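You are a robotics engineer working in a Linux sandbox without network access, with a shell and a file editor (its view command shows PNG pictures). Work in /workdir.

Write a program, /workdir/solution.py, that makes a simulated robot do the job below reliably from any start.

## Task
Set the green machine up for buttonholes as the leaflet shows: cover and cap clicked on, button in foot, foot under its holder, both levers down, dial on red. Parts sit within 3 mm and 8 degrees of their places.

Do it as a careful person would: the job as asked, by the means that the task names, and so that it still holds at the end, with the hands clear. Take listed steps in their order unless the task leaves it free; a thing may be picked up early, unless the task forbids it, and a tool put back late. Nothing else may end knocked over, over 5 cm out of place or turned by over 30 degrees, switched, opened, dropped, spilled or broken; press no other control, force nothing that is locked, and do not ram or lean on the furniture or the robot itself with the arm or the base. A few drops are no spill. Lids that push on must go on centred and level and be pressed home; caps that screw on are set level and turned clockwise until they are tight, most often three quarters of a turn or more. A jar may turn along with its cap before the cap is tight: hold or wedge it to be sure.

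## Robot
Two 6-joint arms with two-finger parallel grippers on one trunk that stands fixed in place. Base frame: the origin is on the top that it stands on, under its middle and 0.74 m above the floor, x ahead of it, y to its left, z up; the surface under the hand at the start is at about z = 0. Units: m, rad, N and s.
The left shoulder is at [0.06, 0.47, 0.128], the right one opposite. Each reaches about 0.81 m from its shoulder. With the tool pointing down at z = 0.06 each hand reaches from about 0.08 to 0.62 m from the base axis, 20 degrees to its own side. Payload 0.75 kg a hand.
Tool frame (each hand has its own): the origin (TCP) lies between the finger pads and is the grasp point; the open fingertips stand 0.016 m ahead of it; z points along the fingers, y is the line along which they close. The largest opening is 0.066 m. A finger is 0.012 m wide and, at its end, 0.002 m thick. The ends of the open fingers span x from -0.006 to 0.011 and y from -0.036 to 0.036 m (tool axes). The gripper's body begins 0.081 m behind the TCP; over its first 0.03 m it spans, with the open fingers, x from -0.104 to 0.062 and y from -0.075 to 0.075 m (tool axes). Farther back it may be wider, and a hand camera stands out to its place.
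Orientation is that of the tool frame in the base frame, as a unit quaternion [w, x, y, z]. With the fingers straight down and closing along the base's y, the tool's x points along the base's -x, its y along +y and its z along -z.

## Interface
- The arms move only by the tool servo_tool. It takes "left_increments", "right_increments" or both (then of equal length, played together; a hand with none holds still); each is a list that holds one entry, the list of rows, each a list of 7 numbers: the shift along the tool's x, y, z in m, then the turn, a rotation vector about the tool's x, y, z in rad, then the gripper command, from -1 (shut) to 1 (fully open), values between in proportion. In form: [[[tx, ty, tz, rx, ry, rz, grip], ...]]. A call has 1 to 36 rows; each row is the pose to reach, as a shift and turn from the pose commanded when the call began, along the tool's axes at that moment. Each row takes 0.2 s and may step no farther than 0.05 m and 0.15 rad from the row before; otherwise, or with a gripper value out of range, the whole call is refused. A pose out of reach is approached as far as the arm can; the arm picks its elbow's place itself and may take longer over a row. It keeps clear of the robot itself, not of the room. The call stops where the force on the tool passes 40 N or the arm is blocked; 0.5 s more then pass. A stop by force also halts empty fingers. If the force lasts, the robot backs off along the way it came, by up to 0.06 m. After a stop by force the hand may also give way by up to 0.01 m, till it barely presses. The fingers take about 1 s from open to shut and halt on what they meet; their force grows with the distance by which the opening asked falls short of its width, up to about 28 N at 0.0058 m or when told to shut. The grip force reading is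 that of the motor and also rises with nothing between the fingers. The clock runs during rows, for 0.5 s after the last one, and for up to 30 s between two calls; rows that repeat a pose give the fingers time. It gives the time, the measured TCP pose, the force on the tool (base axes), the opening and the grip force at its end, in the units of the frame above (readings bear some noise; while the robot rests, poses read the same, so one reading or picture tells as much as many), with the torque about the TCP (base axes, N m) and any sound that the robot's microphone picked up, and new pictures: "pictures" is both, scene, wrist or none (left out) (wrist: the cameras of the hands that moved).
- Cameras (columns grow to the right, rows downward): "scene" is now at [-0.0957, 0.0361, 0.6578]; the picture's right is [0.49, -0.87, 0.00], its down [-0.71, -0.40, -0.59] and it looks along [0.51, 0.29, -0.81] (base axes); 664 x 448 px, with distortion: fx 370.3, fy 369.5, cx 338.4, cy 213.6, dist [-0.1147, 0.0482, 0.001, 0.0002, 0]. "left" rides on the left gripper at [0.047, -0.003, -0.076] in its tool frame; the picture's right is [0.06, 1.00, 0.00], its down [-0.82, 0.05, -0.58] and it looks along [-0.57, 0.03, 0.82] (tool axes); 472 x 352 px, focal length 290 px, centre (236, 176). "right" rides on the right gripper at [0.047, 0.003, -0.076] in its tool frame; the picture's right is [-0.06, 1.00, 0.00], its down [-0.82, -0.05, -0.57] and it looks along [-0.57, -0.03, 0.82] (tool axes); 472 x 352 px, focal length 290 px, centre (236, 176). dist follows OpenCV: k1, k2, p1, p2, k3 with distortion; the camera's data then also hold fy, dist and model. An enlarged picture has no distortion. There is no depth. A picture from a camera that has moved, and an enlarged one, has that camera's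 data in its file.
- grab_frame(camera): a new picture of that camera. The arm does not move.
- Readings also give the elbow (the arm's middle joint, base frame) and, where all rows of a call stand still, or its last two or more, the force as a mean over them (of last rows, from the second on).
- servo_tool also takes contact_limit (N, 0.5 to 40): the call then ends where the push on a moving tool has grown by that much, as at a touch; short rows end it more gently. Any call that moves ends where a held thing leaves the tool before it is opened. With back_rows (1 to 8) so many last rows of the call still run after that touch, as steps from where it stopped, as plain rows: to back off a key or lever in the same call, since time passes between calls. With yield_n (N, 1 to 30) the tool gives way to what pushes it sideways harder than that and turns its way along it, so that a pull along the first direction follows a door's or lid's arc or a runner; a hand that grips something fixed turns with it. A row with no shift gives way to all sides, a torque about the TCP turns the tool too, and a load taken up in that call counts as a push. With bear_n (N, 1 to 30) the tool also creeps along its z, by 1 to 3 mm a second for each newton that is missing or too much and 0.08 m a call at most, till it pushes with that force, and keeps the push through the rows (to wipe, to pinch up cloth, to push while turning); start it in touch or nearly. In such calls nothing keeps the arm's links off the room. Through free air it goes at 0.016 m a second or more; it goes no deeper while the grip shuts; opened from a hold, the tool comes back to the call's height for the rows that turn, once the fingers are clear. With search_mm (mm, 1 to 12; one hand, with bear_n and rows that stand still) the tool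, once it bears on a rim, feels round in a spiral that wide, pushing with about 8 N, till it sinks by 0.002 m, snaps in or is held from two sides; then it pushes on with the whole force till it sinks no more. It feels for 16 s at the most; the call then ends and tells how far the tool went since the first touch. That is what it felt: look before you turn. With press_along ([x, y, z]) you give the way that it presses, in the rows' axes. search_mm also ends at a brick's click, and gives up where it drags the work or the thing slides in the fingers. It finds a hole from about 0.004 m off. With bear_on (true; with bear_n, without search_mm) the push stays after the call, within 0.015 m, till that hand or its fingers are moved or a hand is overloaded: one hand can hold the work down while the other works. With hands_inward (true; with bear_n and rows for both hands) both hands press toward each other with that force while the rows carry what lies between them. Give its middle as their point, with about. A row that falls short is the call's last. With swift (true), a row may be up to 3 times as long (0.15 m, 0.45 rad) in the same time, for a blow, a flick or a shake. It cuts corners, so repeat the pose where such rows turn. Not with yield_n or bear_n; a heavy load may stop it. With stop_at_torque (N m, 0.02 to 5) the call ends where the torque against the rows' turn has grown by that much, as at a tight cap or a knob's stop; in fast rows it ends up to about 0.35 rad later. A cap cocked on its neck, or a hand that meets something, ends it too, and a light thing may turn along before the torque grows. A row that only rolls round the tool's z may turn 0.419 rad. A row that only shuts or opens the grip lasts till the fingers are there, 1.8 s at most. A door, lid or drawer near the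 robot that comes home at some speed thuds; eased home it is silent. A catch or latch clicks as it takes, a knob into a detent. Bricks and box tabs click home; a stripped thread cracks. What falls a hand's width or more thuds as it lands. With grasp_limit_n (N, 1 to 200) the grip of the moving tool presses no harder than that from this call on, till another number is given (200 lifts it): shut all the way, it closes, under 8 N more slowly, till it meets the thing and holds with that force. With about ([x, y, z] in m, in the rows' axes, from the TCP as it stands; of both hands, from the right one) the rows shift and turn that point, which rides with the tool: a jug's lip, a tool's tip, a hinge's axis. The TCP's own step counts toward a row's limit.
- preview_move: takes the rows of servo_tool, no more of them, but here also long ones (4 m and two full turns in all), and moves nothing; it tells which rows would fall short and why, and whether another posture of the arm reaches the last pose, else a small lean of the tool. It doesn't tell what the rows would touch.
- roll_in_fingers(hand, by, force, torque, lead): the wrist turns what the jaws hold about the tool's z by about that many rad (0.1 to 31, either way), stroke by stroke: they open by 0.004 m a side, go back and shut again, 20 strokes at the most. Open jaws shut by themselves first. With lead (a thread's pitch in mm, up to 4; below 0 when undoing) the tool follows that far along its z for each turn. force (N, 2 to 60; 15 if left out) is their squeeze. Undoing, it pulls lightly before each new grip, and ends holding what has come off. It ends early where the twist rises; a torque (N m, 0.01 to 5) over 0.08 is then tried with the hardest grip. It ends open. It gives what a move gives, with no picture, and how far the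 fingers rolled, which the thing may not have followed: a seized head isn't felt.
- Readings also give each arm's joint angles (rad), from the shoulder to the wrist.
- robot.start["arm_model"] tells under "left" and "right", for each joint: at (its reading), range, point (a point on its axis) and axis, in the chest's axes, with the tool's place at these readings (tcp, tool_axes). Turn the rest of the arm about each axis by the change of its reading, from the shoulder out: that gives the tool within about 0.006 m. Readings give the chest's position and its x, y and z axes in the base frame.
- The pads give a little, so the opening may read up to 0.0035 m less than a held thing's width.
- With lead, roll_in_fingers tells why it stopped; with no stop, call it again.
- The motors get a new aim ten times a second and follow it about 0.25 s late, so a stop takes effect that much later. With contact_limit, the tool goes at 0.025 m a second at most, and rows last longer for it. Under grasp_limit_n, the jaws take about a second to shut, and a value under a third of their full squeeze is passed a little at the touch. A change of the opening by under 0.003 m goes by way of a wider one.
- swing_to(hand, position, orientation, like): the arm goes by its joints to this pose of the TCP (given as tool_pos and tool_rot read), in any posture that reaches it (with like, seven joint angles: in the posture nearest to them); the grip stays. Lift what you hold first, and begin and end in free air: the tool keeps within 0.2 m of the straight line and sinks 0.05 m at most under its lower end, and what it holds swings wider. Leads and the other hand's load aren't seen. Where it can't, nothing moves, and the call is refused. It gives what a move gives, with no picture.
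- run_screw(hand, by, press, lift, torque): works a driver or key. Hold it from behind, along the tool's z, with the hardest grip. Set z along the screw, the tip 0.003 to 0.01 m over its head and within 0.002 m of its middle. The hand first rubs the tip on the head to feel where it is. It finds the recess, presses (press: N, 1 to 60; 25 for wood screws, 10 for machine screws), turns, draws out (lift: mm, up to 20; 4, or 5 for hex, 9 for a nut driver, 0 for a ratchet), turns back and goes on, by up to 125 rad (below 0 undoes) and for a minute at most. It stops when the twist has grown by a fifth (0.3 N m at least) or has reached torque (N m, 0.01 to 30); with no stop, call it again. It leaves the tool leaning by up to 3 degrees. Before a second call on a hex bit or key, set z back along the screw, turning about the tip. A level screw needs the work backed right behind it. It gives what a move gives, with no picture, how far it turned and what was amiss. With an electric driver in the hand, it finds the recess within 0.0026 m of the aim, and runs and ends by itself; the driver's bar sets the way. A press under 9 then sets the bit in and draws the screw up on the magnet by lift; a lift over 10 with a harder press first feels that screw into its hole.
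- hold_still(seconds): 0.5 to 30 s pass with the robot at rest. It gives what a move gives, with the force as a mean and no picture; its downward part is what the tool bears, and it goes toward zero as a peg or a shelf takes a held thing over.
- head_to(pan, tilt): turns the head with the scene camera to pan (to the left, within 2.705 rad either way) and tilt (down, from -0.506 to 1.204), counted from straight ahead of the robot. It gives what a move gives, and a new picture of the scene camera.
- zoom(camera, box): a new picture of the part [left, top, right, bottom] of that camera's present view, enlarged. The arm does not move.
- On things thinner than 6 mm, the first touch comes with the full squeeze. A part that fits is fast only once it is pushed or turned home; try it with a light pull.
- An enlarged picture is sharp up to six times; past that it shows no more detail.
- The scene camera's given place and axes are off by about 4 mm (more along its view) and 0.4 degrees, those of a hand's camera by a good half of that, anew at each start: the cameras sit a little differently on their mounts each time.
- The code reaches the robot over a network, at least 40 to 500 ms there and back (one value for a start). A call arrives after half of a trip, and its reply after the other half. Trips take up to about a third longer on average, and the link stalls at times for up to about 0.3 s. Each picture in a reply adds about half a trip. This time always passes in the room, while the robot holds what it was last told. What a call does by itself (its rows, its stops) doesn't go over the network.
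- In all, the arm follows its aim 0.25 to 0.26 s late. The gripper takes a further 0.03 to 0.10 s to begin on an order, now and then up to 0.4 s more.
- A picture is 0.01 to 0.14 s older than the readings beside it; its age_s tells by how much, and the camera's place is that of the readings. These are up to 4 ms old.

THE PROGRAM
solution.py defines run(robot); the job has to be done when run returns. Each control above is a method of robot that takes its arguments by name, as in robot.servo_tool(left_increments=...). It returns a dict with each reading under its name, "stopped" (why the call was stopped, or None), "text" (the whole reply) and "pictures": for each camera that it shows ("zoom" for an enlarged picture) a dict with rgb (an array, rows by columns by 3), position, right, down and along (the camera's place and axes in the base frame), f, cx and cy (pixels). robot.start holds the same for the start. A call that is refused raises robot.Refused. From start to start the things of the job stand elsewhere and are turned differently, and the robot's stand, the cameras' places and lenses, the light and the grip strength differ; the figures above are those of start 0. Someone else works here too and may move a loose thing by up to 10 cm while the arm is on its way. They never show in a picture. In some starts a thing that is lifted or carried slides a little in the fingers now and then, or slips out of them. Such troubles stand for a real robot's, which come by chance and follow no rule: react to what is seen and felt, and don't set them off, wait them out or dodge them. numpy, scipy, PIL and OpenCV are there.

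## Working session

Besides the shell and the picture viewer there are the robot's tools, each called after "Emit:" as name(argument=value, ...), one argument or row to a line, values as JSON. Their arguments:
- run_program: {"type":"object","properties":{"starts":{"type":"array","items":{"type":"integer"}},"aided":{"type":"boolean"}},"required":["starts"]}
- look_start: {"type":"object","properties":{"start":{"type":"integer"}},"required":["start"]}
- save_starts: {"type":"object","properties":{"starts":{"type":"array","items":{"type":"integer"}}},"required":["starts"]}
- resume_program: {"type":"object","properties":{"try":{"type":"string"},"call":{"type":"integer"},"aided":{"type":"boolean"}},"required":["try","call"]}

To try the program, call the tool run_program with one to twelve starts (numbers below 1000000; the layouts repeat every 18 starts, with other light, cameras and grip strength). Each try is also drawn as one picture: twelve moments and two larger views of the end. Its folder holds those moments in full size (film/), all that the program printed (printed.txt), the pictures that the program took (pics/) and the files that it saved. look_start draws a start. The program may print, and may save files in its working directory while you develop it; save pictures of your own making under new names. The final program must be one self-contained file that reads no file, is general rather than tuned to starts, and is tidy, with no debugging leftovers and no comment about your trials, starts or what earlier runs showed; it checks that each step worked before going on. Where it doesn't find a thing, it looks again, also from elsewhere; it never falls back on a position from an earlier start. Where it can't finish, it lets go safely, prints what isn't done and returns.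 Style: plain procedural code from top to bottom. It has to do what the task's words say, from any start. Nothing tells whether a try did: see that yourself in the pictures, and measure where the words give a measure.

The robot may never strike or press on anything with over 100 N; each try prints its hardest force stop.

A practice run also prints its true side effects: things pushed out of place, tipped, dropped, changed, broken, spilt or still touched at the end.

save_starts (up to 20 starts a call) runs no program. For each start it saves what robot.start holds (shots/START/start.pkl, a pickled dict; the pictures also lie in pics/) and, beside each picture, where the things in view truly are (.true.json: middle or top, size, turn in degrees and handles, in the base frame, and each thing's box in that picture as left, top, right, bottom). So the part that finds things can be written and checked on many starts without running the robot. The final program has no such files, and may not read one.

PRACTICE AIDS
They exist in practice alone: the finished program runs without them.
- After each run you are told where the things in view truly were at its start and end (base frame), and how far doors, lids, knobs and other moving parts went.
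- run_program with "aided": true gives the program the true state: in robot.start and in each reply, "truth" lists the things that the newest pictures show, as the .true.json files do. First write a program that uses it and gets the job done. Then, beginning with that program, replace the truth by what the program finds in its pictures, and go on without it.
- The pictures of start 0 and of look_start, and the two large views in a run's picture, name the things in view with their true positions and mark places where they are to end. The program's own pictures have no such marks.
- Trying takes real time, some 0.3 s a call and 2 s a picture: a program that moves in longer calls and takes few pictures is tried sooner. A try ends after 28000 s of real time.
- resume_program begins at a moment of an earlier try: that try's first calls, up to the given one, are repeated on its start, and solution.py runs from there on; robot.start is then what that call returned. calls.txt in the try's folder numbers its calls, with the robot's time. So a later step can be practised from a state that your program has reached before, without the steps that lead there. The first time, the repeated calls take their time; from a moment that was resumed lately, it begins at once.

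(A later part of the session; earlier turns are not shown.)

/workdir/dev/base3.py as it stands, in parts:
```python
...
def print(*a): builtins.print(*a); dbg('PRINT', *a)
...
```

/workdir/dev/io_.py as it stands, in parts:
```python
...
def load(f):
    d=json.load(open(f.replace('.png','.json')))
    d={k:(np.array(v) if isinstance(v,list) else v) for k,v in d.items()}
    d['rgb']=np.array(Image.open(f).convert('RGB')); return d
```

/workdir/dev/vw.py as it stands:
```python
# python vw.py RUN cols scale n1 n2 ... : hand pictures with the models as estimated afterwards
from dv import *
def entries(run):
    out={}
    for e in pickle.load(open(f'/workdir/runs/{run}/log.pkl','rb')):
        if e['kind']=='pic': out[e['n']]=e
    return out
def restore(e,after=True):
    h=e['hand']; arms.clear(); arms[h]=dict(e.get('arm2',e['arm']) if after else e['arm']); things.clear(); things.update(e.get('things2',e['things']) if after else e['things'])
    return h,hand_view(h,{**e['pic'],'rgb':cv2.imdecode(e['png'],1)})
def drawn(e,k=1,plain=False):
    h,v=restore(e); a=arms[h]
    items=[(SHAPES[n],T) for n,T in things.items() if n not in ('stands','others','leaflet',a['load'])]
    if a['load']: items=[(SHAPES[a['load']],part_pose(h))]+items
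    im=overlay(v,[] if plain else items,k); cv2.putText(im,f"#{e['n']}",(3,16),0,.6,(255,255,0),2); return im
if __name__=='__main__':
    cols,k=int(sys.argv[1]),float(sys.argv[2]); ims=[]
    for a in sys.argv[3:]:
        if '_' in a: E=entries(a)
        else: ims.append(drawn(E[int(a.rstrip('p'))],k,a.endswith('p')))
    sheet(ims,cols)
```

```bash
cd /workdir; cat src/h_move.py src/i_look.py
```

```text
# ---------------------------------------------------------------- moving the arms
# An arm has three sets of joint angles: the commanded ones ('aim'), those that its motors read ('q'),
# and the true ones, which lie 'off' the read ones by what its camera has found out.

robot = None
arms = {}
things = {}
sounds = []
done = []

PLAY = np.array([3, 12, 7, 3, 4, 4]) * 0.001
MOST_LAG = np.array([12, 40, 28, 20, 20, 20]) * 0.001
OFF_DOUBT = np.r_[np.array([1.2, 1.1, 1.1, 2.8, 2.2, 2.4]) * DEG, 0.005, 0.005]
MOUNT = {'left': pose(np.array([46.93, -2.88, -75.5]) * MM, np.array([-28.03, -26.43, 83.61]) * DEG),
         'right': pose(np.array([46.92, 2.83, -75.8]) * MM, np.array([-26.85, -28.50, 90.23]) * DEG)}
PARKED = np.array([0, -0.4, 1.5, 0, 1.9, 0])


class Trouble(Exception):
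    """A step that did not work."""


def tool_moves(hand, q):
    """How the tool's place and turn change with each joint."""
    twists = joint_twists(hand, q)
    return np.vstack([twists[:3] + np.cross(twists[3:].T, links(hand, q)[-1][:3, 3]).T, twists[3:]])


def take_readings(reply):
    for hand, arm in arms.items():
        if hand + '_joint angles' in reply:
            q = np.delete(reply[hand + '_joint angles'], 2) * MIRROR[hand]
            T, turn = links(hand, q)[-1], Rotation.from_quat(np.roll(reply[hand + '_tool_rot'], -1)).as_matrix()
            weights = np.repeat([10, 1.3], 3)
            moves = tool_moves(hand, q) * weights[:, None]
            miss = np.r_[reply[hand + '_tool_pos'] - T[:3, 3], turn_of(turn @ T[:3, :3].T)] * weights
            arm['q'] = q + np.linalg.solve(moves.T @ moves + np.eye(6), moves.T @ miss)
            arm['gap'] = reply[hand + '_finger_gap']
    for heard in re.findall('heard: (.*)', reply.get('text') or ''):
        sounds.extend(re.findall('[a-z]+', heard))
    return reply


def sag(q):
    """How far the read angles hang from the commanded ones under the arm's weight, and how its friction grows with it."""
    lever = 0.61 * np.sin(q[1] + ELBOW_SET) + 0.39 * np.sin(q[1] + q[2])
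    lever += 0.09 * (np.sin(q[1] + q[2]) * np.cos(q[4]) + np.cos(q[1] + q[2]) * np.cos(q[3]) * np.sin(q[4]))
    return np.array([0, 25 * lever - 3, 2, 0, 1, 0]) * 0.001, np.array([1, 0.33 + abs(lever), 1, 1, 1, 1])


def lag_of(hand):
    """How far friction holds the read angles back now."""
    hang, growth = sag(arms[hand]['q'])
    return (arms[hand]['q'] - arms[hand]['aim'] - hang) / growth


def aim_for(q, lag):
    hang, growth = sag(q)
    return q - hang - growth * lag


def true_joints(hand, q=None):
    return np.r_[arms[hand]['q'] if q is None else q, 0, 0] + arms[hand]['off']


def tool_pose(hand):
    return links(hand, true_joints(hand))[-1]


def solve(hand, T, spare=0.05):
    """The read angles at which the tool truly has this pose; None if they are out of range."""
    off = arms[hand]['off']
    q = joints_for(hand, shifted(T, -np.r_[off[6:], 0]))
    if q is not None:
        q = q - off[:6]
        if (q > JOINT_LOW + spare).all() and (q < JOINT_HIGH - spare).all() and q[4] > 0.3 and abs(q[3]) < 2.7:
            return q
    return None


def command(hand, aims):
    """Sends the commanded angles row by row. Tells whether the arm was stopped."""
    arm = arms[hand]
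    aims = [a + (b - a) * (k + 1) / count for a, b in zip([arm['aim']] + aims, aims)
            for count in [steps_between(hand, a, b, 0.043)] for k in range(count)]
    while aims:
        start, rows = inv(links(hand, arm['aim'])[-1]), []
        for aim in aims[:36]:
            step = start @ links(hand, aim)[-1]
            rows.append([*step[:3, 3].tolist(), *turn_of(step).tolist(), float(arm['grip'])])
            if np.linalg.norm(rows[-1][3:6]) > 2.6:
                break
        reply = take_readings(robot.servo_tool(**{hand + '_increments': [rows]}))
        arm['aim'], aims = aims[len(rows) - 1], aims[len(rows):]
        stopped = reply['stopped'] or 'out of reach' in reply['text']
        if stopped:
            aim_anew(hand)
        if arm['load'] and arm['grip'] == -1 and arm['gap'] < max(arm['width'] - 0.006, 0.002):
            name, arm['load'] = arm['load'], None
            del things[name]
            raise Trouble('the %s slipped out of the fingers' % name)
        if stopped:
            return True
    return False


def aim_anew(hand):
    """After a stop the commanded pose is not known; this commands the arm to where it is."""
    arm = arms[hand]
    arm['aim'] = aim_for(arm['q'], 0)
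    T = links(hand, arm['aim'])[-1]
    try:
        take_readings(robot.swing_to(hand=hand, position=T[:3, 3].tolist(), like=np.insert(arm['aim'] * MIRROR[hand], 2, 0).tolist(),
                                     orientation=np.roll(Rotation.from_matrix(T[:3, :3]).as_quat(), 1).tolist()))
    except robot.Refused:
        arm['aim'] = arm['q']


def follow(hand, path, learn=True):
    """Leads the read angles along a path; each joint's command runs ahead by what its friction holds it back."""
    arm = arms[hand]
    lag = lag_of(hand)
    turned_at, before, way, aims = arm['q'].copy(), arm['q'], np.zeros(6), []
    busy = np.abs(np.array(path) - before).max(0) > 0.0003
    for q in path:
        new_way = np.where(busy & (np.abs(q - before) > 1e-6), np.sign(q - before), way)
        turned_at = np.where(new_way != way, before, turned_at)
        new_lag = np.where(new_way > 0, arm['behind'], np.where(new_way < 0, arm['ahead'], lag))
        if not aims and np.abs(new_lag - lag).max() > 0.003:
            aims.append(aim_for(before, new_lag))
        before, way, lag = q, new_way, new_lag
        aims.append(aim_for(q, lag))
    stopped = command(hand, aims + aims[-1:])
    if learn and not stopped:
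        stuck = (arm['q'] - turned_at) * way < 0.0004
        seen = np.clip(lag_of(hand) - 0.15 * PLAY * way * stuck, -MOST_LAG, MOST_LAG)
        arm['behind'] = np.where(way > 0, seen, np.where(way < 0, np.minimum(arm['behind'], seen - 0.5 * PLAY), arm['behind']))
        arm['ahead'] = np.where(way < 0, seen, np.where(way > 0, np.maximum(arm['ahead'], seen + 0.5 * PLAY), arm['ahead']))
    return stopped


def gap_between(A, B):
    """How far two poses are apart: distance and angle."""
    return np.linalg.norm(A[:3, 3] - B[:3, 3]), np.linalg.norm(turn_of(inv(A) @ B))


def line_to(hand, T, step, start=None):
    """The read angles along a straight line of the tool; None if a part of it is out of range."""
    start = tool_pose(hand) if start is None else start
    far, angle = gap_between(start, T)
    count, turn = int(max(far / step, angle / (4 * step), 0.01)) + 1, turn_of(T @ inv(start))
    path = [solve(hand, shifted(turned(start, turn * k, start[:3, 3]), (T - start)[:3, 3] * k), 0.02) for k in np.arange(count + 1) / count]
    if any(q is None for q in path) or np.abs(np.diff(path, axis=0)).max() > 0.5:
        return None
    return path[1:]


def glide(hand, T, speed=0.05, learn=True):
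    path = line_to(hand, T, speed * 0.2)
    if path is None:
        raise Trouble('a straight move is out of reach')
    return follow(hand, path, learn)


def trim(hand, T, point):
    """Corrects a small sideways miss of a point of the tool with the joints that have least friction."""
    arm, now = arms[hand], tool_pose(hand)
    weights, costs = np.array([5, 5, 0.5, 0.1, 0.1, 0.15]), np.array([0.6, 30, 30, 0.15, 0.15, 0.15])
    moves = tool_moves(hand, true_joints(hand))
    moves[:3] += np.cross(moves[3:].T, now[:3, :3] @ point).T
    moves *= weights[:, None]
    miss = np.r_[apply(T - now, point), turn_of(T @ inv(now))] * weights
    step = np.linalg.solve(moves.T @ moves + np.diag(costs ** 2), moves.T @ miss)
    way, lag, before = np.sign(step) * (np.abs(step) > 0.0005), lag_of(hand), arm['q']
    slack = lag - np.where(way > 0, np.minimum(arm['behind'], lag), np.where(way < 0, np.maximum(arm['ahead'], lag), lag))
    command(hand, [arm['aim'] + step * np.abs(way) + slack] * 4)
    seen = np.clip(lag_of(hand) - 0.2 * PLAY * way * ((arm['q'] - before) * way < 0.0004), -MOST_LAG, MOST_LAG)
    arm['behind'] = np.where(way > 0, 0.4 * arm['behind'] + 0.6 * seen, arm['behind'])
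    arm['ahead'] = np.where(way < 0, 0.4 * arm['ahead'] + 0.6 * seen, arm['ahead'])


def settle(hand, T, within=0.0006, point=TIP, height=0.0015):
    """Brings a point of the tool to its place in free air and corrects what the soft joints leave."""
    for k in range(6):
        miss = apply(T - tool_pose(hand), point)
        if k < 3 and (np.hypot(*miss[:2]) > 0.003 or abs(miss[2]) > height or gap_between(tool_pose(hand), T)[1] > 1.5 * DEG):
            if glide(hand, T):
                raise Trouble('the hand met something')
        elif within < np.hypot(*miss[:2]) < 0.005:
            trim(hand, T, point)
        else:
            break


def dip_step(hand, point, depth):
    """The turn of the shoulder alone that lowers a point of the tool by depth, and how far it takes it sideways."""
    twist = joint_twists(hand, true_joints(hand))[:, 1]
    motion = twist[:3] + np.cross(twist[3:], apply(tool_pose(hand), point))
    return np.eye(6)[1] * depth / -motion[2], motion * (1, 1, 0) * depth / -motion[2]


def dip(hand, depth, point=TIP):
    """Lowers or raises the tool a little with one joint, which keeps its line best."""
    step, count = dip_step(hand, point, depth)[0], int(abs(depth) / 0.002) + 1
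    return follow(hand, [arms[hand]['q'] + step * (k + 1) / count for k in range(count)], learn=False)


def relax(hand):
    """Takes back what the commands run ahead of joints that something holds up."""
    lag = lag_of(hand)
    if (np.abs(lag) > 2.2 * PLAY).any():
        command(hand, [aim_for(arms[hand]['q'], np.clip(lag, -0.7 * PLAY, 0.7 * PLAY))] * 2)


def rise(hand, height):
    """Lifts the tool straight off what it touches."""
    goal = apply(tool_pose(hand), TIP)[2] + height
    for _ in range(3):
        if (rest := goal - apply(tool_pose(hand), TIP)[2]) > 0.3 * height:
            dip(hand, -rest - 0.001)


def come_down(hand, T, above, within, point=TIP):
    """Brings the tool exactly over a pose that may be in touch with something, and from there down to it."""
    settle(hand, shifted(T, above * Z - dip_step(hand, point, above)[1]), within, point)
    dip(hand, apply(tool_pose(hand) - T, point)[2], point)
    for _ in range(2):
        if (rest := apply(tool_pose(hand) - T, point)[2]) > 0.0007:
            command(hand, [arms[hand]['aim'] + dip_step(hand, point, min(rest, 0.002))[0]] * 2)


def set_gap(hand, gap):
    arms[hand]['grip'] = float(np.clip(2 * gap / WIDEST - 1, -1, 1))
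    command(hand, [arms[hand]['aim']])


# ---------------------------------------------------------------- finding a free way

def hand_balls(hand, gap=None):
    arm = arms[hand]
    rows = [BODY, finger_balls(arm['gap'] if gap is None else gap)]
    return np.vstack(rows + ([moved_balls(arm['hold'], part_balls(arm['load']))] if arm['load'] else []))


def obstacles(but=()):
    held = [arm['load'] for arm in arms.values()]
    return [(SHAPES[name], T) for name, T in things.items() if name not in but and name not in held]


def off_segment(points, a, b):
    share = np.clip((points - a) @ (b - a) / ((b - a) @ (b - a)), 0, 1)
    return np.linalg.norm(points - a - np.outer(share, b - a), axis=1)


def room_at(hand, q, balls, around_it, table=0.0):
    """How far each ball of the hand, and last the arm as a whole, is from anything else.
    The wrist also has to keep off the line above the shoulder, where the arm would change its posture."""
    frames = links(hand, true_joints(hand, q))
    shoulder, elbow, wrist = (frames[k][:3, 3] for k in (1, 2, 4))
    balls = moved_balls(frames[-1], balls)
    arm = arm_balls(hand, true_joints(hand, q))
    room = room_for(np.vstack([balls, arm[3:]]), around_it, table)
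    body = balls[balls[:, 3] < 0.03]
    own = min((off_segment(body[:, :3], shoulder, elbow) - body[:, 3]).min() - 0.03,
              (off_segment(body[:, :3], elbow, wrist + 0.2 * (elbow - wrist)) - body[:, 3]).min() - 0.02,
              (wrist - shoulder) @ frames[0][:3, 0] - 0.055,
              (np.linalg.norm(apply(links(hand, q)[-1], GUARD[:, :3]) - SHOULDER[hand] + 0.09 * Z, axis=1) - GUARD[:, 3]).min())
    return np.r_[room[:len(balls)], min(room[len(balls):].min(), own)]


def steps_between(hand, a, b, step):
    middle = links(hand, (a + b) / 2)[-1]
    far, angle = np.add(gap_between(links(hand, a)[-1], middle), gap_between(middle, links(hand, b)[-1]))
    return int(max(far / step, angle / (3.3 * step), np.abs(b - a).max() / (4 * step))) + 1


def route(hand, goal, margin, effort):
    """Waypoints of joint angles that lead to the goal clear of everything; None if so many random tries find none."""
    start, balls, around_it = arms[hand]['q'], hand_balls(hand), obstacles()
    ends = [(links(hand, q)[-1], room_at(hand, q, balls, around_it).min()) for q in (start, goal)]

    def free(a, b):
        count = steps_between(hand, a, b, 0.015)
        for k in sorted(range(1, count + 1), key=lambda k: -(k & -k)):
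            q = a + (b - a) * k / count
            T = links(hand, q)[-1]
            need = min([margin] + [room - 0.002 + 0.12 * np.dot(gap_between(T, end), (1, 0.15)) for end, room in ends])
            if room_at(hand, q, balls, around_it).min() < need:
                return False
        return True

    def retreats(end):
        T, ways = links(hand, true_joints(hand, end))[-1], [[end]]
        for direction in (Z, -T[:3, 2], unit(Z - T[:3, 2])):
            way = [end]
            for far in (0.03, 0.06, 0.1, 0.15, 0.21):
                q = solve(hand, shifted(T, far * direction))
                if q is None or np.abs(q - way[-1]).max() > 0.8 or not free(way[-1], q):
                    break
                way = way + [q]
                ways.append(way)
        drawn_in = np.r_[end[0], PARKED[1:5], end[5]]
        return ways + [way + [drawn_in] for way in sorted(ways, key=len)[-2:] if free(way[-1], drawn_in)]

    def shortened(way):
        short = []
        while len(way) > 1:
            way = way[next((i for i in range(len(way) - 1, 1, -1) if free(way[0], way[i])), 1):]
            short.append(way[0])
        return short

    if free(start, goal):
        return [goal]
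    trees, chance = [retreats(start), retreats(goal)], np.random.default_rng(0)
    for out, back in sorted(((a, b) for a in trees[0] for b in trees[1]), key=lambda pair: len(pair[0] + pair[1]))[1:]:
        if free(out[-1], back[-1]):
            return shortened(out + back[::-1])
    low, high = np.minimum(start, goal), np.maximum(start, goal)
    for k in range(effort):
        wide = 0.3 + k / 600
        q = chance.uniform(np.maximum(low - wide, np.maximum(JOINT_LOW + 0.05, [-9, -9, 0.5, -2.7, 0.3, -9])), np.minimum(high + wide, JOINT_HIGH - 0.05))
        mine, other = (min(tree, key=lambda way: np.abs(way[-1] - q).sum()) for tree in (trees[k % 2], trees[1 - k % 2]))
        q = mine[-1] + (q - mine[-1]) * min(1, chance.choice([0.15, 0.4, 1.0]) / np.abs(q - mine[-1]).max())
        if free(mine[-1], q):
            trees[k % 2].append(mine + [q])
            if free(q, other[-1]):
                return shortened((mine + [q] + other[::-1])[::-1 if k % 2 else 1])
    return None


def travel(hand, goal):
    """Moves the arm through free air to these read angles."""
    step = 0.028 if arms[hand]['load'] else 0.036
    way = route(hand, goal, 0.022, 300) or route(hand, goal, 0.012, 600) or route(hand, goal, 0.006, 1500)
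    if way is None:
        raise Trouble('no free way for the %s arm' % hand)
    way = [arms[hand]['q']] + way
    marks = np.cumsum([0] + [steps_between(hand, a, b, step) for a, b in zip(way, way[1:])])
    shares = np.r_[0.4, np.arange(1.1, marks[-1] - 1.2), marks[-1] - 0.7, marks[-1] - 0.2, marks[-1]] if marks[-1] > 2 else np.arange(1, 4) * marks[-1] / 3
    if follow(hand, list(np.array([np.interp(shares, marks, angles) for angles in np.transpose(way)]).T)):
        raise Trouble('the %s arm was stopped on its way' % hand)
    if np.abs(arms[hand]['q'] - goal).max() > 0.08:
        aim_anew(hand)
        raise Trouble('the %s arm fell short of its goal' % hand)


def park(hand):
    if np.abs(arms[hand]['q'] - PARKED).max() > 0.1:
        travel(hand, PARKED)


def go(hand, T):
    """Moves the tool through free air to a pose, once the other arm is out of the way."""
    other, goal = OTHER[hand], solve(hand, T, 0.02)
    if goal is None:
        raise Trouble('a pose is out of reach')
    if abs(tool_pose(other)[1, 3]) < 0.3 or abs(links(other, arms[other]['q'])[4][1, 3]) < 0.3:
        park(other)
    travel(hand, goal)


# ---------------------------------------------------------------- looking

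def aim_view(hand, view):
    arm = arms[hand]
    view['camera'] = tool_pose(hand) @ arm['mount']
    view['screens'] = obstacles(('stands', 'others'))
    if arm['load']:
        view['screens'].append((SHAPES[arm['load']], tool_pose(hand) @ arm['hold']))


def hand_view(hand, picture=None):
    """A picture of the hand's camera, with the fingers masked."""
    view = make_view(picture or take_readings(robot.grab_frame(camera=hand))['pictures'][hand], np.eye(4))
    aim_view(hand, view)
    view['mask'] = covered(view, [(fingers(arms[hand]['gap']), tool_pose(hand))])
    return view


def start_up(given):
    """Takes the first readings and finds how each hand's camera sits, from the fingers that it sees."""
    global robot
    robot = given
    things.clear()
    things['stands'] = np.eye(4)
    done.clear()
    for hand in OTHER:
        arms[hand] = {'off': np.zeros(8), 'behind': -PLAY, 'ahead': PLAY, 'load': None}
    take_readings(robot.start)
    for hand, arm in arms.items():
        arm.update(aim=arm['q'], seen_at=arm['q'], grip=min(1.0, 2 * arm['gap'] / WIDEST - 1), mount=MOUNT[hand])
        view = make_view(robot.start['pictures'].get(hand) or robot.grab_frame(camera=hand)['pictures'][hand], MOUNT[hand])
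        T, met = fit(view, fingers(arm['gap']), np.eye(4), freedoms(MOUNT[hand][:3, 3], 0.002, 0.004), 14)[:2]
        if met > 0.6:
            arm['mount'] = inv(T) @ MOUNT[hand]


def sight(hand, view, name, own=np.zeros((6, 0)), least=0.5, turns=0, starts=40):
    """Fits a thing that may be off by its own freedoms, and turned any way if turns are to be tried.
    If it shows, both its pose and the arm's true angles are put right. Gives how well it fits."""
    arm, shape, T = arms[hand], SHAPES[name], things[name]
    middle = outline(view, shape, T)[0]
    if len(middle) < 24:
        return 0.0
    drift = 0.04 + 0.12 * min(np.abs(arm['q'] - arm['seen_at']).max(), 1.0)
    root = np.linalg.cholesky(arm['doubt'] + np.diag((OFF_DOUBT * drift) ** 2))
    free = np.hstack([-np.hstack([joint_twists(hand, true_joints(hand)), np.eye(6)[:, :2]]) @ root, own])
    reach = np.clip(3 * np.linalg.norm(pixel_motion(view, middle.mean(0, keepdims=True), free)[0], 2), 10, 110)
    found, met, x, doubt = fit(view, shape, T, free, reach, spread(view, shape, T, free, starts), 4 + starts // 30)
    if turns and met > 0.2:
        T = T @ pose(turn=Z * yaw_of(inv(found) @ best_turn(view, shape, found, turns)[0]))
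        found, met, x, doubt = refine([view], shape, T, free, x)
    if met >= least:
        arm.update(off=arm['off'] + root @ x[:8], doubt=root @ doubt[:8, :8] @ root.T, seen_at=arm['q'])
        things[name] = displaced(T, own @ x[8:])
        nudge(hand, things[name] @ inv(found) @ view['camera'] @ inv(arm['mount']))
        aim_view(hand, view)
    return met


def nudge(hand, T):
    """Takes this for the tool's true pose."""
    for _ in range(2):
        now = tool_pose(hand)
        miss = np.r_[(T - now)[:3, 3], turn_of(T @ inv(now))]
        arms[hand]['off'] = arms[hand]['off'] + np.r_[np.linalg.solve(tool_moves(hand, true_joints(hand)), miss), 0, 0]


def scene_view(pan=0.45, tilt=0.98):
    picture = take_readings(robot.head_to(pan=pan, tilt=tilt))['pictures']['scene']
    return make_view(picture, camera_of(picture))


def enlarged(wide, place, f=1150):
    """The part of the scene camera's view round a place, enlarged."""
    size = np.array(wide['rgb'].shape[1::-1])
    part = np.round(size * wide['f'] / f)
    low = np.clip(project(wide, place) - part / 2, 0, size - part).astype(int)
    picture = robot.zoom(camera='scene', box=[*low.tolist(), *(low + part).astype(int).tolist()])['pictures']['zoom']
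    return make_view(picture, camera_of(picture))


def table_view(wide, more=()):
    return stitched(wide, [enlarged(wide, (x, y, 0)) for x, y in ((0.12, 0.1), (0.14, 0.38), (0.38, 0.14), (0.38, 0.42))] + list(more))


def find_fixtures():
    """Finds the machine and the leaflet. Gives a sharp view of the table."""
    for pan, tilt in ((0.45, 0.98), (0.3, 0.85), (0.6, 0.8)):
        wide = scene_view(pan, tilt)
        machine, met = seek_fixture(wide, 'machine', (0.2, 0.46), (-0.1, 0.21))
        if met > 0.45:
            break
    else:
        raise Trouble('the machine was not found')
    view = table_view(wide, [enlarged(wide, apply(machine, (0.06, -0.075, 0.15)), 950)])
    things['machine'] = fit(cropped(view, SHAPES['machine'], machine, 30), SHAPES['machine'], machine, level_freedoms(machine, 0.004, 0.02), 16)[0]
    things['others'] = things['machine']
    things.update({name: things['machine'] @ control_pose(name, 0) for name in ('lifter', 'trip', 'dial')})
    wide.update(mask=covered(wide, [(SHAPES['machine'], things['machine'])], 2), cache={})
    leaflet, met = seek_fixture(wide, 'leaflet', (0.45, 0.71), (0.1, 0.46), LEAFLET_SLANT)
    if met > 0.45:
        things['leaflet'] = leaflet
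    return view


def loose_parts():
    return [name for name in PARTS if name not in done and name not in [arm['load'] for arm in arms.values()]]


def stands_on(upper, lower):
    return upper != lower and distances(SHAPES[lower], apply(inv(things[lower]), things[upper][None, :3, 3] + 0.001 * Z))[0] < 0.004


def find_parts(view, names, allowed=on_table):
    """Seeks these parts all over a view."""
    for name in names:
        T, met = seek(view, name, {other: T for other, T in things.items() if other not in ('stands', 'others')}, allowed)
        if met > SURE.get(name, 0.47):
            things[name] = T
    for name in names:
        if name in things and 'cover' in things and things[name][2, 3] < MM and stands_on(name, 'cover'):
            things[name] = pose(on_level(view, project(view, things[name][:3, 3]), 2.5 * MM), things[name][:3, :3])
    on_rest = [name for name in LEVELS if name in things and abs(things[name][2, 3] - 14 * MM) < MM]
    if set(on_rest) & set(names):
        if len(on_rest) == 2:
            x, y, _ = (things['felt'] - things['button'])[:3, 3]
            things['rest'] = pose(turn=Z * np.arctan2(-x, y))
        if 'rest' in things:
            things['rest'] = pose(things[on_rest[0]][:3, 3], things['rest'][:3, :3]) @ pose((0, 0.0623 * (on_rest[0] == 'button'), -14 * MM))


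def look_at_machine(hand, place, heading, lean):
    """Takes the tool to a pose by the machine (mm, degrees) if it can. Gives the view and whether the machine showed in it."""
    T = things['machine'] @ pose(np.array(place) * MM, tool_axes(heading * DEG, lean * DEG))
    q = solve(hand, T)
    if q is None or room_at(hand, q, hand_balls(hand), obstacles()).min() < 0.01:
        return None, False
    go(hand, T)
    view = hand_view(hand)
    return view, sight(hand, view, 'machine', least=0.58, starts=180) >= 0.58


def get_bearings(hand):
    """Finds out how the arm's true angles lie off the read ones, by looking at the machine."""
    lookouts = {'left': [((-75, 45, 150), 140, -25), ((-45, 70, 200), -55, 20), ((-75, -10, 140), 180, -40)],
                'right': [((-85, -190, 200), -140, -35), ((-70, -170, 270), 50, 20), ((20, -170, 310), -135, -25)]}
    seen = set()
    arms[hand]['doubt'] = np.diag(OFF_DOUBT ** 2)
    for lookout in lookouts[hand] * 2:
        if len(seen) < 2 and lookout not in seen and look_at_machine(hand, *lookout)[1]:
            seen.add(lookout)
    if not seen:
        raise Trouble('the %s hand did not see the machine' % hand)


def search():
    """Seeks the parts whose places are not known with the hand's camera, behind the machine and all over the table."""
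    for lookout in (((116, 88, 300), -45, 15), ((150, 40, 330), -70, 25), ((0, 130, 250), -20, 0), ((0, 300, 250), 0, 0),
                    ((-90, 60, 250), -60, 0), ((-130, 230, 250), -90, 0), ((-70, 400, 250), 30, 0)):
        if missing := [name for name in loose_parts() if name not in things]:
            view = look_at_machine('left', *lookout)[0]
            if view:
                find_parts(view, missing)


def gone(view, name):
    """Whether the view shows that a part no longer stands where it did."""
    shape, T = SHAPES[name], things[name]
    part = {**cropped(view, shape, T, 30), 'screens': obstacles(('stands', 'others'))}
    return T[2, 3] < 0.03 and shown(part, shape, T) > 0.6 and fit(part, shape, T, level_freedoms(T, 0.004, 0.03), 12, tries=2)[1] < 0.48


def survey():
    """Looks whether the loose parts stand where they did, and seeks those that do not."""
    for hand in OTHER:
        park(hand)
    view = table_view(scene_view())
    for name in loose_parts():
        if name in things and gone(view, name):
            del things[name]
    find_parts(view, [name for name in loose_parts() if name not in things])
    search()
```

```bash
cd /workdir/dev; cat > /tmp/q.py <<'E'
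import pickle,sys,numpy as np
np.set_printoptions(suppress=True,precision=1,linewidth=200)
L=pickle.load(open('/workdir/runs/028_start7/log.pkl','rb'))
i=next(k for k,e in enumerate(L) if e['kind']=='pic' and e['n']==37)
for e in L[i-3:i+8]:
    if e['kind']=='cmd': print(e['hand'],len(e['aims']),e['gap'],e['stopped'],[l for l in e['text'].split('\n') if 'heard' in l or l.startswith('t:') or 'left_grip' in l or 'left_tool_pos' in l])
    elif e['kind']=='pic': print('pic',e['n'],e['truth'].get('long spool spindle'))
E
python3 /tmp/q.py; cd ..; python3 dev/vw.py 3 1.2 028_start7 37 38p 39p
```

```text
left 1 0.0245 None ['t: 439.2', 'left_tool_pos: [0.4346, 0.4726, 0.0299]', 'left_grip_force: 23.9']
left 5 0.0245 None ['t: 440.8', 'left_tool_pos: [0.4357, 0.4723, 0.0348]', 'left_grip_force: 24.3']
left 5 0.0245 None ['t: 442.4', 'left_tool_pos: [0.4321, 0.4726, 0.0599]', 'left_grip_force: 23.6']
pic 37 {'name': 'long spool spindle', 'centre': [0.425, 0.469, 0.075], 'size': [0.026, 0.026, 0.09], 'yaw': -62.0, 'tilt': 1, 'foot_top_z': [0.03, 0.12]}
left 38 0.0044 None ['t: 452.6', 'left_tool_pos: [0.1908, -0.0302, 0.0654]', 'left_grip_force: 23.6']
left 27 0.0044 None ['t: 459.5', 'left_tool_pos: [0.2938, 0.4722, 0.3649]', 'left_grip_force: 23.4']
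left 16 0.0044 None ['t: 466.9', 'left_tool_pos: [0.4161, 0.1152, 0.3022]', 'left_grip_force: 23.8']
pic 38 {'name': 'long spool spindle', 'centre': [0.416, 0.121, 0.293], 'size': [0.026, 0.026, 0.09], 'yaw': -145.0, 'tilt': 30, 'foot_top_z': [0.247, 0.34]}
left 9 0.0044 None ['t: 469.6', 'left_tool_pos: [0.299, 0.157, 0.2506]', 'left_grip_force: 24.2']
pic 39 {'name': 'long spool spindle', 'centre': [0.3, 0.163, 0.244], 'size': [0.026, 0.026, 0.09], 'yaw': -123.0, 'tilt': 14, 'foot_top_z': [0.197, 0.292]}
left 9 0.0044 None ['t: 473.0', 'left_tool_pos: [0.3023, 0.3263, 0.2505]', 'left_grip_force: 23.7']
```

View /workdir/pics/m.png

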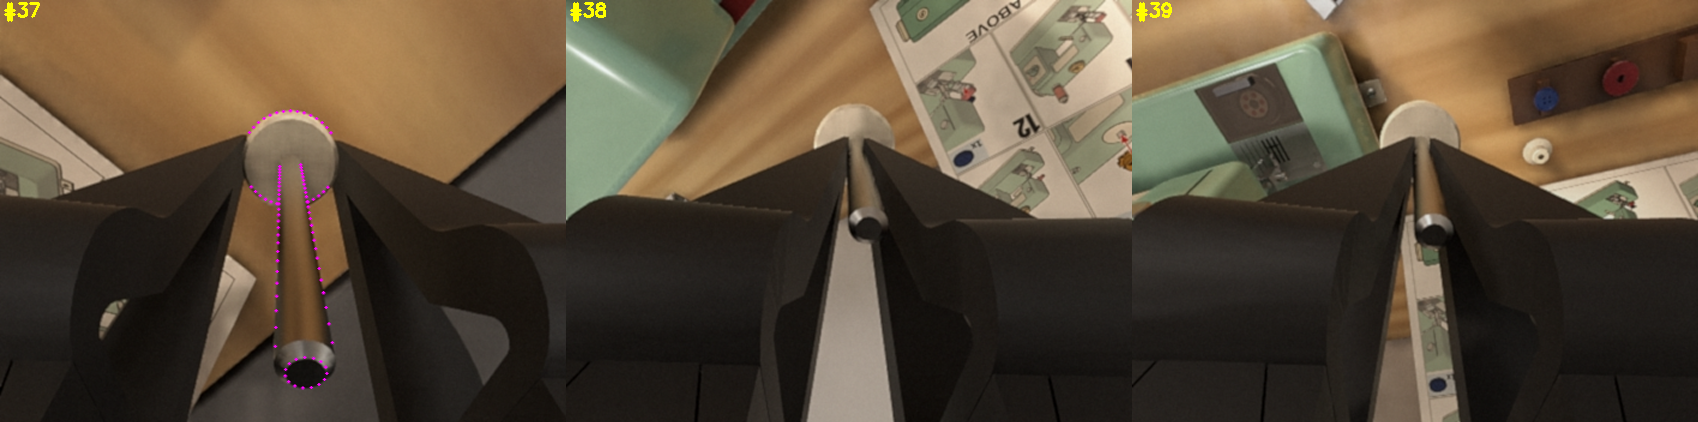

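```bash
cd /workdir; echo 1; awk '/== cap/,/== foot/' runs/028_start1/detail.txt | head -9 | cut -c1-200;  echo 4; awk '/== bobbin/,/== cover/' runs/028_start4/detail.txt | head -16| cut -c1-200; echo 10;  (head -3 runs/028_start10/detail.txt;  awk '/== cover/,/== cam/' runs/028_start10/detail.txt | grep -v "sight machine" | uniq -c | head -22; grep -n cover runs/028_start10/detail.txt | head -5) | cut -c1-300
```

```text
1
== cap call 427
  #70 sight cap 0.83 tool [ 3.4 -0.7 -1.4] 0.4 at [115.8 209.    0. ] 0 truth [115.4 209.3] z0 yaw-89 tilt0
  #71 sight cap 0.76 tool [ 0.1  0.  -0.2] 0.1 at [115.4 209.3   0. ] 0 truth [115.4 209.3] z0 yaw-89 tilt0
  #72 sight cap 0.20 tool [0. 0. 0.] 0.0 at [115.4 209.3   0. ] 0 truth [132.4 260.3] z0 yaw-112 tilt0
  find [('cap', [115.0, 209.0, 0.0])]
  #72 sight cap 0.20 tool [0. 0. 0.] 0.0 at [115.4 209.3   0. ] 0 truth [132.4 260.3] z0 yaw-112 tilt0
  find [('cap', [115.0, 209.0, 0.0])]
PRINT cap: the cap is not where it was
  find [('cap', [136.0, 258.0, 0.0])]
4
== bobbin call 58
  #11 sight bobbin 0.92 tool [-0.   0.4 -1.2] 0.1 at [212.8  93.    0. ] -17 truth [213.8  92.7] z0 yaw102 tilt0
  #12 sight bobbin 0.93 tool [-0.   0.  -0.2] 0.0 at [212.9  93.    0. ] -78 truth [213.8  92.7] z0 yaw102 tilt0
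  #13 feel 0.58 gap 19.0 d [1.3 0.1 0.5] [ 0.6  0.  -0.8] at [211.4  94.8  29. ] yaw-77 tilt0.4 truth [212.8  94.7] z29 yaw109 tilt1
  took bobbin ('left', True) lean -35
  #14 feel 0.90 gap 19.0 d [ 1.1 -0.4  2. ] [ 3.7  9.9 -4. ] at [344.8  80.7  97.6] yaw171 tilt9.5 truth [342.8  79.7] z99 yaw-9 tilt1
  #14 sight machine 0.80 tool [0.4 0.1 0.9] 0.2 
PRINT bobbin: the bobbin lies askew in the fingers
  #15 feel 0.82 gap 19.0 d [-0.1  0.   0.1] [ 0.1 -0.  -0.2] at [251.6 358.8  30.1] yaw1 tilt0.5 truth [253.8 357.7] z30 yaw-179 tilt10
  over [249.8 359.5   5.4] tilt 0.3
  down [246.4 360.1  -1.2] tilt 1.5
  release [246.4 360.1  -1.2] tilt 1.5
  #16 sight bobbin 0.90 tool [-0.3 -0.4 -0.3] 0.1 at [246.7 361.1   0. ] -0 truth [248.8 359.7] z0 yaw-179 tilt0
  #17 sight bobbin 0.91 tool [-0.2  0.1 -0. ] 0.0 at [247.2 361.    0. ] -60 truth [248.8 359.7] z0 yaw-179 tilt0
  #18 sight bobbin 0.92 tool [0.1 0.  0.3] 0.1 at [246.9 360.7   0. ] 120 truth [248.8 359.7] z0 yaw-179 tilt0
  #19 feel 0.77 gap 18.8 d [ 0.1 -0.2  0.1] [ 0.1  0.  -0.1] at [250.  360.4  30.7] yaw120 tilt2.5 truth [251.8 358.7] z30 yaw-179 tilt3
10
machine [353.3  78.3   0. ] [0.  0.  0.3] offs [0.5 3.8]
  find [('cam', [202.0, 463.0, 0.0]), ('bobbin', [248.0, 329.0, 0.0]), ('reel', [418.0, 489.0, 0.0]), ('button', [475.0, 291.0, 14.0]), ('felt', [470.0, 357.0, 0.0]), ('foot', [260.0, 61.0, 0.0]), ('basket', [305.0, 222.0, 0.0]), ('spindle', [350.0, 480.0, 0.0]), ('cap', [328.0, 298.0, 0.0]), ('cove
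  #0 sight machine 0.61 tool [ 10.2 -18.9  -6.6] 4.3 
      1 == cover call 138
      7   find [('cover', None)]
      1 PRINT cover: the cover was not found
      7   find [('cover', None)]
      1 PRINT cover: the cover was not found
      7   find [('cover', None)]
      1 PRINT cover: the cover was not found
      1   find [('cover', [99.0, 184.0, 0.0])]
      1   #55 sight cover 0.73 tool [ 0.5 -0.3  0.3] 0.0 at [ 98.4 184.6   0. ] 83 truth [ 99.5 184.2] z0 yaw82 tilt0
      1   #56 sight cover 0.73 tool [ 0.  -0.1  0.4] 0.0 at [ 98.9 184.8   0. ] 83 truth [ 99.5 184.2] z0 yaw82 tilt0
      1   #57 feel 0.85 gap 26.9 d [-1.6 -0.1  0.5] [ 0.1 -0.7 -0.4] at [ 98.  183.9  28.5] yaw83 tilt1.5 truth [ 99.5 185.2] z29 yaw82 tilt1
      1   took cover ('left', False) lean -12
      1   #58 feel 0.84 gap 26.9 d [-0.  -0.   0.2] [ 0.  -0.2  0. ] at [219.8 210.5  31.3] yaw-0 tilt0.1 truth [220.5 211.2] z31 yaw-1 tilt1
      1   over [220.5 209.7   7.1] tilt 0.5
      1   down [220.9 213.    0.3] tilt 0.8
      1   release [220.9 213.    0.3] tilt 0.8
      1   #59 sight cover 0.84 tool [-0.   0.3 -0.4] 0.1 at [221.8 212.9   0. ] 0 truth [222.5 213.2] z0 yaw0 tilt0
      1   #60 sight cover 0.86 tool [ 0.6 -0.2  0.7] 0.5 at [222.3 213.    0. ] 0 truth [222.5 213.2] z0 yaw0 tilt0
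      1   #61 sight cover 0.92 tool [0.1 0.  0.1] 0.1 at [222.5 213.    0. ] 0 truth [222.5 213.2] z0 yaw0 tilt0
      1   #62 feel 0.94 gap 26.9 d [-0.7  0.1 -0.2] [-0.2  0.1  0.1] at [220.4 213.3  29.4] yaw0 tilt0.5 truth [220.5 213.2] z29 yaw0 tilt1
      1   took cover ('left', True) lean -35
      1   #63 feel 0.89 gap 26.9 d [0.  0.  0.3] [-0.1  0.   0.1] at [328.1  76.5  92.4] yaw0 tilt0.2 truth [327.5  75.2] z93 yaw0 tilt0
2:  find [('cam', [202.0, 463.0, 0.0]), ('bobbin', [248.0, 329.0, 0.0]), ('reel', [418.0, 489.0, 0.0]), ('button', [475.0, 291.0, 14.0]), ('felt', [470.0, 357.0, 0.0]), ('foot', [260.0, 61.0, 0.0]), ('basket', [305.0, 222.0, 0.0]), ('spindle', [350.0, 480.0, 0.0]), ('cap', [328.0, 298.0, 0.0]), ('co
8:  find [('cover', None)]
10:  find [('cover', None)]
12:  find [('cover', None)]
14:  find [('cover', None)]
```

```bash
cd /workdir; awk '/== bobbin/,/== cover/' runs/028_start3/detail.txt | cut -c1-170 | head -60; cat src/f_survey.py
```

```text
== bobbin call 74
  #16 sight bobbin 0.81 tool [ 1.  -0.6 -0.7] 0.4 at [143.9 309.5   0. ] 14 truth [141.9 309.5] z0 yaw-104 tilt0
  #17 sight bobbin 0.82 tool [-0.  -0.   0.1] 0.0 at [143.9 309.6   0. ] -46 truth [141.9 309.5] z0 yaw-104 tilt0
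  #18 feel 0.53 gap 19.1 d [ 0.7 -0.3  0.2] [ 0.6  0.1 -0.8] at [145.4 308.8  30.7] yaw-44 tilt2.4 truth [143.9 308.5] z30 yaw-100 tilt2
  took bobbin ('left', True) lean -35
  #19 feel 0.60 gap 19.1 d [0.  0.3 0.3] [-0.1 -0.   0.2] at [283.2  36.1  95.5] yaw134 tilt0.4 truth [282.9  36.5] z94 yaw80 tilt1
  #19 sight machine 0.79 tool [-0.3  1.2  0.2] 0.2 
  #20 feel 0.76 gap 19.1 d [ 1.7 -0.3  3.1] [ 3.  15.2 -2.7] at [301.8  32.7  73.9] yaw139 tilt15.2 truth [298.9  32.5] z74 yaw80 tilt2
  #20 sight machine 0.82 tool [-0.1  0.1 -0.2] 0.1 
  over [-6.9 -4.4 15.4] tilt 0.8
  down [-6.9 -3.2 11.1] tilt 0.1
  stirred [-6.8 -3.8 10.2] tilt 0.7
  #21 feel 0.79 gap 19.1 d [-0.   0.  -0.1] [ 0.2  0.  -0.4] at [289.   31.7  72.5] yaw135 tilt0.6 truth [288.9  30.5] z71 yaw76 tilt12
  #21 sight machine 0.87 tool [-0.  -0.4  0.1] 0.2 
  over [-8.  -4.1 16. ] tilt 0.6
  down [-7.7 -5.1 15.8] tilt 1.0
  stirred [-7.5 -6.8 12.6] tilt 1.6
  #22 feel 0.82 gap 19.1 d [ 0.  -0.1 -0. ] [-0.  -0.   0.1] at [289.7  30.   73.7] yaw136 tilt0.8 truth [288.9  29.5] z72 yaw76 tilt12
  #22 sight machine 0.82 tool [0.2 0.1 0.1] 0.1 
  over [-8.6 -5.8 16.6] tilt 1.4
  down [-8.4 -5.8 16.5] tilt 1.3
  stirred [-8.1 -5.2 11.8] tilt 1.1
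  #23 feel 0.78 gap 19.1 d [ 0.1 -0.  -0.1] [-0. -0.  0.] at [290.4  30.5  73.7] yaw135 tilt0.7 truth [289.9  29.5] z73 yaw76 tilt10
  #23 sight machine 0.84 tool [ 0.  -0.1  0. ] 0.0 
  over [-7.6 -3.2 16.8] tilt 0.4
  down [-6.9 -4.2 15. ] tilt 0.6
  stirred [-7.  -5.6 10.6] tilt 1.0
PRINT bobbin: the bobbin did not go on
  #24 feel 0.66 gap 19.1 d [-0.1  0.1 -0.1] [ 0.  -0.  -0.1] at [254.9 392.5  28.2] yaw-1 tilt1.0 truth [254.9 392.5] z28 yaw-60 tilt8
  over [249.7 389.7   4.7] tilt 0.1
  down [247.  390.3  -0.9] tilt 1.4
  release [247.  390.3  -0.9] tilt 1.4
  #25 sight bobbin 0.75 tool [-0.5  0.2 -0.4] 0.1 at [247.4 390.1   0. ] 125 truth [246.9 388.5] z0 yaw-58 tilt0
  #26 sight bobbin 0.81 tool [-0.4 -0.2 -0.5] 0.1 at [248.1 390.    0. ] 179 truth [246.9 388.5] z0 yaw-58 tilt0
  #27 sight bobbin 0.81 tool [ 0.1 -0.  -0. ] 0.0 at [247.7 390.1   0. ] -121 truth [246.9 388.5] z0 yaw-58 tilt0
  #28 feel 0.74 gap 19.1 d [-0.2  0.  -0.2] [ 0.3 -0.  -0.4] at [247.5 390.6  29.4] yaw-120 tilt0.5 truth [247.9 389.5] z30 yaw-58 tilt0
  took bobbin ('left', True) lean -35
  #29 feel 0.76 gap 19.1 d [ 0.2 -0.  -0. ] [-0.1  0.1  0.1] at [284.6  38.   97.1] yaw84 tilt1.0 truth [284.9  37.5] z97 yaw146 tilt1
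  #29 sight machine 0.79 tool [ 0.  -0.   0.8] 0.1 
  #30 feel 0.74 gap 19.1 d [-0.2  0.   0.3] [ 0.  -0.1 -0. ] at [297.5  33.7  72.9] yaw85 tilt0.6 truth [297.9  33.5] z72 yaw147 tilt1
  #30 sight machine 0.82 tool [0.2 0.6 0.1] 0.0 
  over [-0.1 -0.3 15.9] tilt 0.5
  down [0.1 1.3 5.6] tilt 0.7
  release [ 0.8 -0.   4.7] tilt 0.6
  #31 sight machine 0.81 tool [-0.1  0.1  0. ] 0.1 
  #31 seat bobbin mets [0.81, 0.76] [0.5 0.7 0.3] [-0.2  0.   0.2] seat [297.7  34.6  57. ] truth [297.9  34.5] z57 yaw146 tilt0
== cover call 184


# ---------------------------------------------------------------- finding things anywhere in a picture

PARTS = ['cam', 'bobbin', 'reel', 'button', 'felt', 'foot', 'basket', 'spindle', 'cap', 'cover']
LEVELS = {'felt': (14 * MM, 0.0), 'button': (14 * MM, 0.0)}
SYMMETRY = {'bobbin': 6, 'button': 4, 'spindle': 0, 'felt': 0, 'reel': 0, 'cap': 0}
SURE = {'foot': 0.62, 'spindle': 0.62, 'cover': 0.62, 'cap': 0.57, 'felt': 0.55, 'basket': 0.52}
SCAN_TURNS = {'cam': 18, 'bobbin': 2, 'foot': 90, 'cover': 48}
PATCHES = {'basket': (around(8, 14.7, 14), (-0.6, -0.17, 0.28)), 'bobbin': (around(6, 6.73, 12, 30), (-0.5, 0.5, 0.12)),
           'cover': ([(-16.2, y, 11) for y in (-9, -3, 3, 9)], (-0.3, -0.18, 0.3)),
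           'cam': (around(12, 17.7, 10), (-0.3, 0.13, -0.62)), 'spindle': (around(8, 9, 20.6), (0.33, -0.15, 0.21)),
           'felt': (around(8, 9, 4), (-0.73, 0.42, 0.35)), 'reel': (around(8, 9, 54), (-0.45, 0.55, 0.11)),
           'cap': (around(8, 11.5, 2.8), (0.28, -0.14, 0.2)), 'button': (around(8, 6, 4.5), (-0.4, -0.3, 0.6)),
           'foot': ([(x, y, z) for x, z in ((-57, 9), (24, 2.9), (49, 2.9)) for y in (-4, 4)], (0.1, -0.2, 0.31))}


def level_freedoms(T, shift, turn):
    return freedoms(T[:3, 3], (shift, shift, 0), (0, 0, turn))


def lens(view):
    return np.array([[view['f'], 0, view['centre'][0]], [0, view['f'], view['centre'][1]], [0, 0, 1]])


def stitched(wide, tiles):
    """One large view out of enlarged parts of a view."""
    f = tiles[0]['f']
    rims = np.vstack([(np.array([(0, 0), t['rgb'].shape[1::-1]]) - t['centre']) * f / t['f'] for t in tiles])
    centre, size = -rims.min(0), np.ptp(rims, axis=0).astype(int)
    rgb = np.zeros((size[1], size[0], 3), np.uint8)
    for view in [wide] + tiles[::-1]:
        change = lens({'f': f, 'centre': centre}) @ np.linalg.inv(lens(view))
        cv2.warpAffine(view['rgb'], change[:2], size, rgb, cv2.INTER_CUBIC, cv2.BORDER_TRANSPARENT)
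    return make_view({'rgb': rgb, 'f': f, 'cx': centre[0] + 0.5, 'cy': centre[1] + 0.5}, wide['camera'])


def corners(shape):
    """The corner points of each of a shape's solids."""
    ring = np.array(around(12, 1, 0))
    return ([np.array(np.meshgrid(*b.T)).reshape(3, -1).T for b in shape['boxes']]
            + [np.vstack([ring * r + (x, y, z) for z in heights]) for x, y, r, *heights in shape['drums']] + shape.get('hulls', []))


def covered(view, things, grow=3):
    """The pixels that these things (pairs of shape and pose) take up."""
    mask = np.zeros(view['rgb'].shape[:2], np.uint8)
    for shape, T in things:
        for points in corners(shape):
            points = apply(T, points)
            if apply(inv(view['camera']), points)[:, 2].min() > 0.005:
                cv2.fillConvexPoly(mask, cv2.convexHull(np.round(project(view, points)).astype(np.int32)), 1)
    return cv2.dilate(mask, np.ones((2 * grow + 1,) * 2, np.uint8))


def cropped(view, shape, T, margin):
    """The part of the view round a thing."""
    pixels = project(view, apply(T, shape['edges'][:, :3]))
    size = view['rgb'].shape[1::-1]
    low = np.clip(pixels.min(0) - margin, 0, np.subtract(size, 8)).astype(int)
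    high = np.clip(pixels.max(0) + margin, low + 8, size).astype(int)
    part = np.s_[low[1]:high[1], low[0]:high[0]]
    return {**view, 'rgb': view['rgb'][part], 'log': view['log'][part], 'centre': view['centre'] - low, 'cache': {},
            'mask': None if view['mask'] is None else view['mask'][part]}


def shown(view, shape, T):
    """The share of the model's outline that lies in plain sight."""
    whole = outline({**view, 'screens': [], 'mask': None, 'f': 0.1, 'centre': np.array([4, 4.0])}, shape, T, 0)[0]
    return len(outline(view, shape, T)[0]) / max(len(whole), 1)


def colour_map(view, name):
    """How well each pixel's colour fits the part's, measured against the table's."""
    pixels = project(view, np.mgrid[0:0.5:0.015, -0.15:0.52:0.015, 0:1].reshape(3, -1).T)
    pixels = np.round(pixels[in_sight(view, pixels)]).astype(int)
    table = np.median(view['log'][pixels[:, 1], pixels[:, 0]] if len(pixels) else view['log'][::9, ::9].reshape(-1, 3), 0)
    red, green, blue = cv2.split(cv2.GaussianBlur(view['log'], (0, 0), 0.8) - table)
    off = sum(((c - wanted) / tolerance) ** 2 for c, wanted, tolerance in
              zip((green, red - green, blue - green), PATCHES[name][1], (0.7, 0.28, 0.28)))
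    return np.exp(-0.5 * off ** 2)


def patch_pixels(view, name, T):
    points = np.array(PATCHES[name][0]) * MM
    pixels = project(view, apply(T, points[~hidden(SHAPES[name], points, apply(inv(T), view['camera'][:3, 3]))]))
    return pixels[in_sight(view, pixels)]


def scan(view, name, colours, allowed):
    """Upright poses at which the part's outline and colour show in the view, with their scores."""
    level, count = LEVELS.get(name, [0.0])[0], SCAN_TURNS.get(name, 1)
    cells = np.round(np.array(view['rgb'].shape[1::-1]) / 170).astype(int)
    size = view['rgb'].shape[1::-1] / cells
    colours = np.pad(cv2.dilate(colours, np.ones((3, 3)))[::2, ::2], RIM + 1)
    finds = []
    for middle in (np.array(list(np.ndindex(*cells))) + 0.5) * size:
        if not allowed(on_level(view, middle + size * (np.array(list(np.ndindex(5, 5))) - 2) / 4, level)).any():
            continue
        for turn in np.arange(count) * 2 * np.pi / max(SYMMETRY.get(name, 1), 1) / count:
            T = pose(on_level(view, middle, level), Z * turn)
            scores = shift_scores(view, SHAPES[name], T, size.max() / 2 + 4, 2)
            n = len(scores)
            spots = np.round(patch_pixels(view, name, T) / 2).astype(int) + RIM + 1 - n // 2
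            scores *= 0.2 + sum(colours[v:v + n, u:u + n] for u, v in spots) / max(len(spots), 1)
            if scores.max() < 0.02:
                break
            for _ in range(2):
                _, score, _, (u, v) = cv2.minMaxLoc(scores)
                finds.append((score, pose(on_level(view, middle + (np.array([u, v]) - n // 2) * 2, level), Z * turn)))
                cv2.circle(scores, (u, v), 8, 0, -1)
    return [find for find in sorted(finds, key=lambda find: -find[0]) if allowed(find[1][None, :3, 3])[0]]


def best_turn(view, shape, T, count):
    """The pose turned about its upright axis to where it fits best."""
    tries = [T @ pose(turn=Z * a) for a in np.arange(count) * 2 * np.pi / count]
    tries.sort(key=lambda turn: -shift_scores(view, shape, turn, 1, 1).max())
    return max((refine([view], shape, turn, level_freedoms(turn, 0.001, 0.06), None, (3, 2, 2))[:2] for turn in tries[:5]),
               key=lambda find: find[1])


def on_table(places):
    return ((places[:, :2] > (-0.03, -0.2)) & (places[:, :2] < (0.62, 0.6))).all(1)


def seek(view, name, things, allowed=on_table):
    """Where a loose part stands, wherever that is in the view, and how well it fits."""
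    shape, colours = SHAPES[name], colour_map(view, name)
    others = {other: T for other, T in things.items() if other != name}

    def free(places):
        ok = allowed(places)
        for other, T in others.items():
            if other in ('machine', 'leaflet', 'reel'):
                ok &= ~hidden(SHAPES[other], apply(inv(T), places + 0.01 * Z), apply(inv(T), view['camera'][:3, 3]))
            if other in PARTS and 'cover' not in (name, other):
                ok &= np.linalg.norm((places - T[:3, 3])[:, :2], axis=1) > 0.017
        return ok

    best, tried = (None, 0.0), []
    for _, T in scan(view, name, colours, free):
        if len(tried) < 6 and best[1] < 0.66 and sum(np.linalg.norm(T[:3, 3] - place) < 0.01 for place in tried) < 2:
            tried.append(T[:3, 3])
            part = {**cropped(view, shape, T, 30), 'screens': [(SHAPES[other], T) for other, T in others.items()]}
            guesses = [pose(on_level(view, project(view, T[:3, 3]), level), T[:3, :3]) for level in LEVELS.get(name, [0.0])]
            T, met = max((fit(part, shape, T, level_freedoms(T, 0.005, 0.08 * (name in SCAN_TURNS)), 10, tries=2)[:2] for T in guesses),
                         key=lambda find: find[1] + 5 * find[0][2, 3])
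            if SYMMETRY.get(name, 1) and met > 0.3:
                T, met = best_turn(part, shape, T, 2 if name in ('foot', 'cover') else 72)
            spots = np.round(patch_pixels(view, name, T)).astype(int)
            if len(spots):
                met *= np.sqrt(min(1, shown(part, shape, T) / 0.7) * np.percentile(colours[spots[:, 1], spots[:, 0]], 60))
                best = max(best, (T, met), key=lambda find: find[1])
    return best


def seek_fixture(view, name, xs, ys, slant=np.eye(4)):
    """Where the machine or the leaflet stands within these spans; both face the robot."""
    guesses = [pose((x, y, 0), Z * turn * DEG) @ slant
               for x in np.arange(*xs, 0.05) for y in np.arange(*ys, 0.05) for turn in range(-9, 10, 3)]
    guesses = [T for T in guesses if shown(view, SHAPES[name], T) > 0.55]
    guesses.sort(key=lambda T: -shift_scores(view, SHAPES[name], T, 16, 1).max())
    return max([fit(view, SHAPES[name], T, level_freedoms(T, 0.03, 0.04), 16, tries=2)[:2] for T in guesses[:8]] + [(None, 0.0)],
               key=lambda find: find[1])
```

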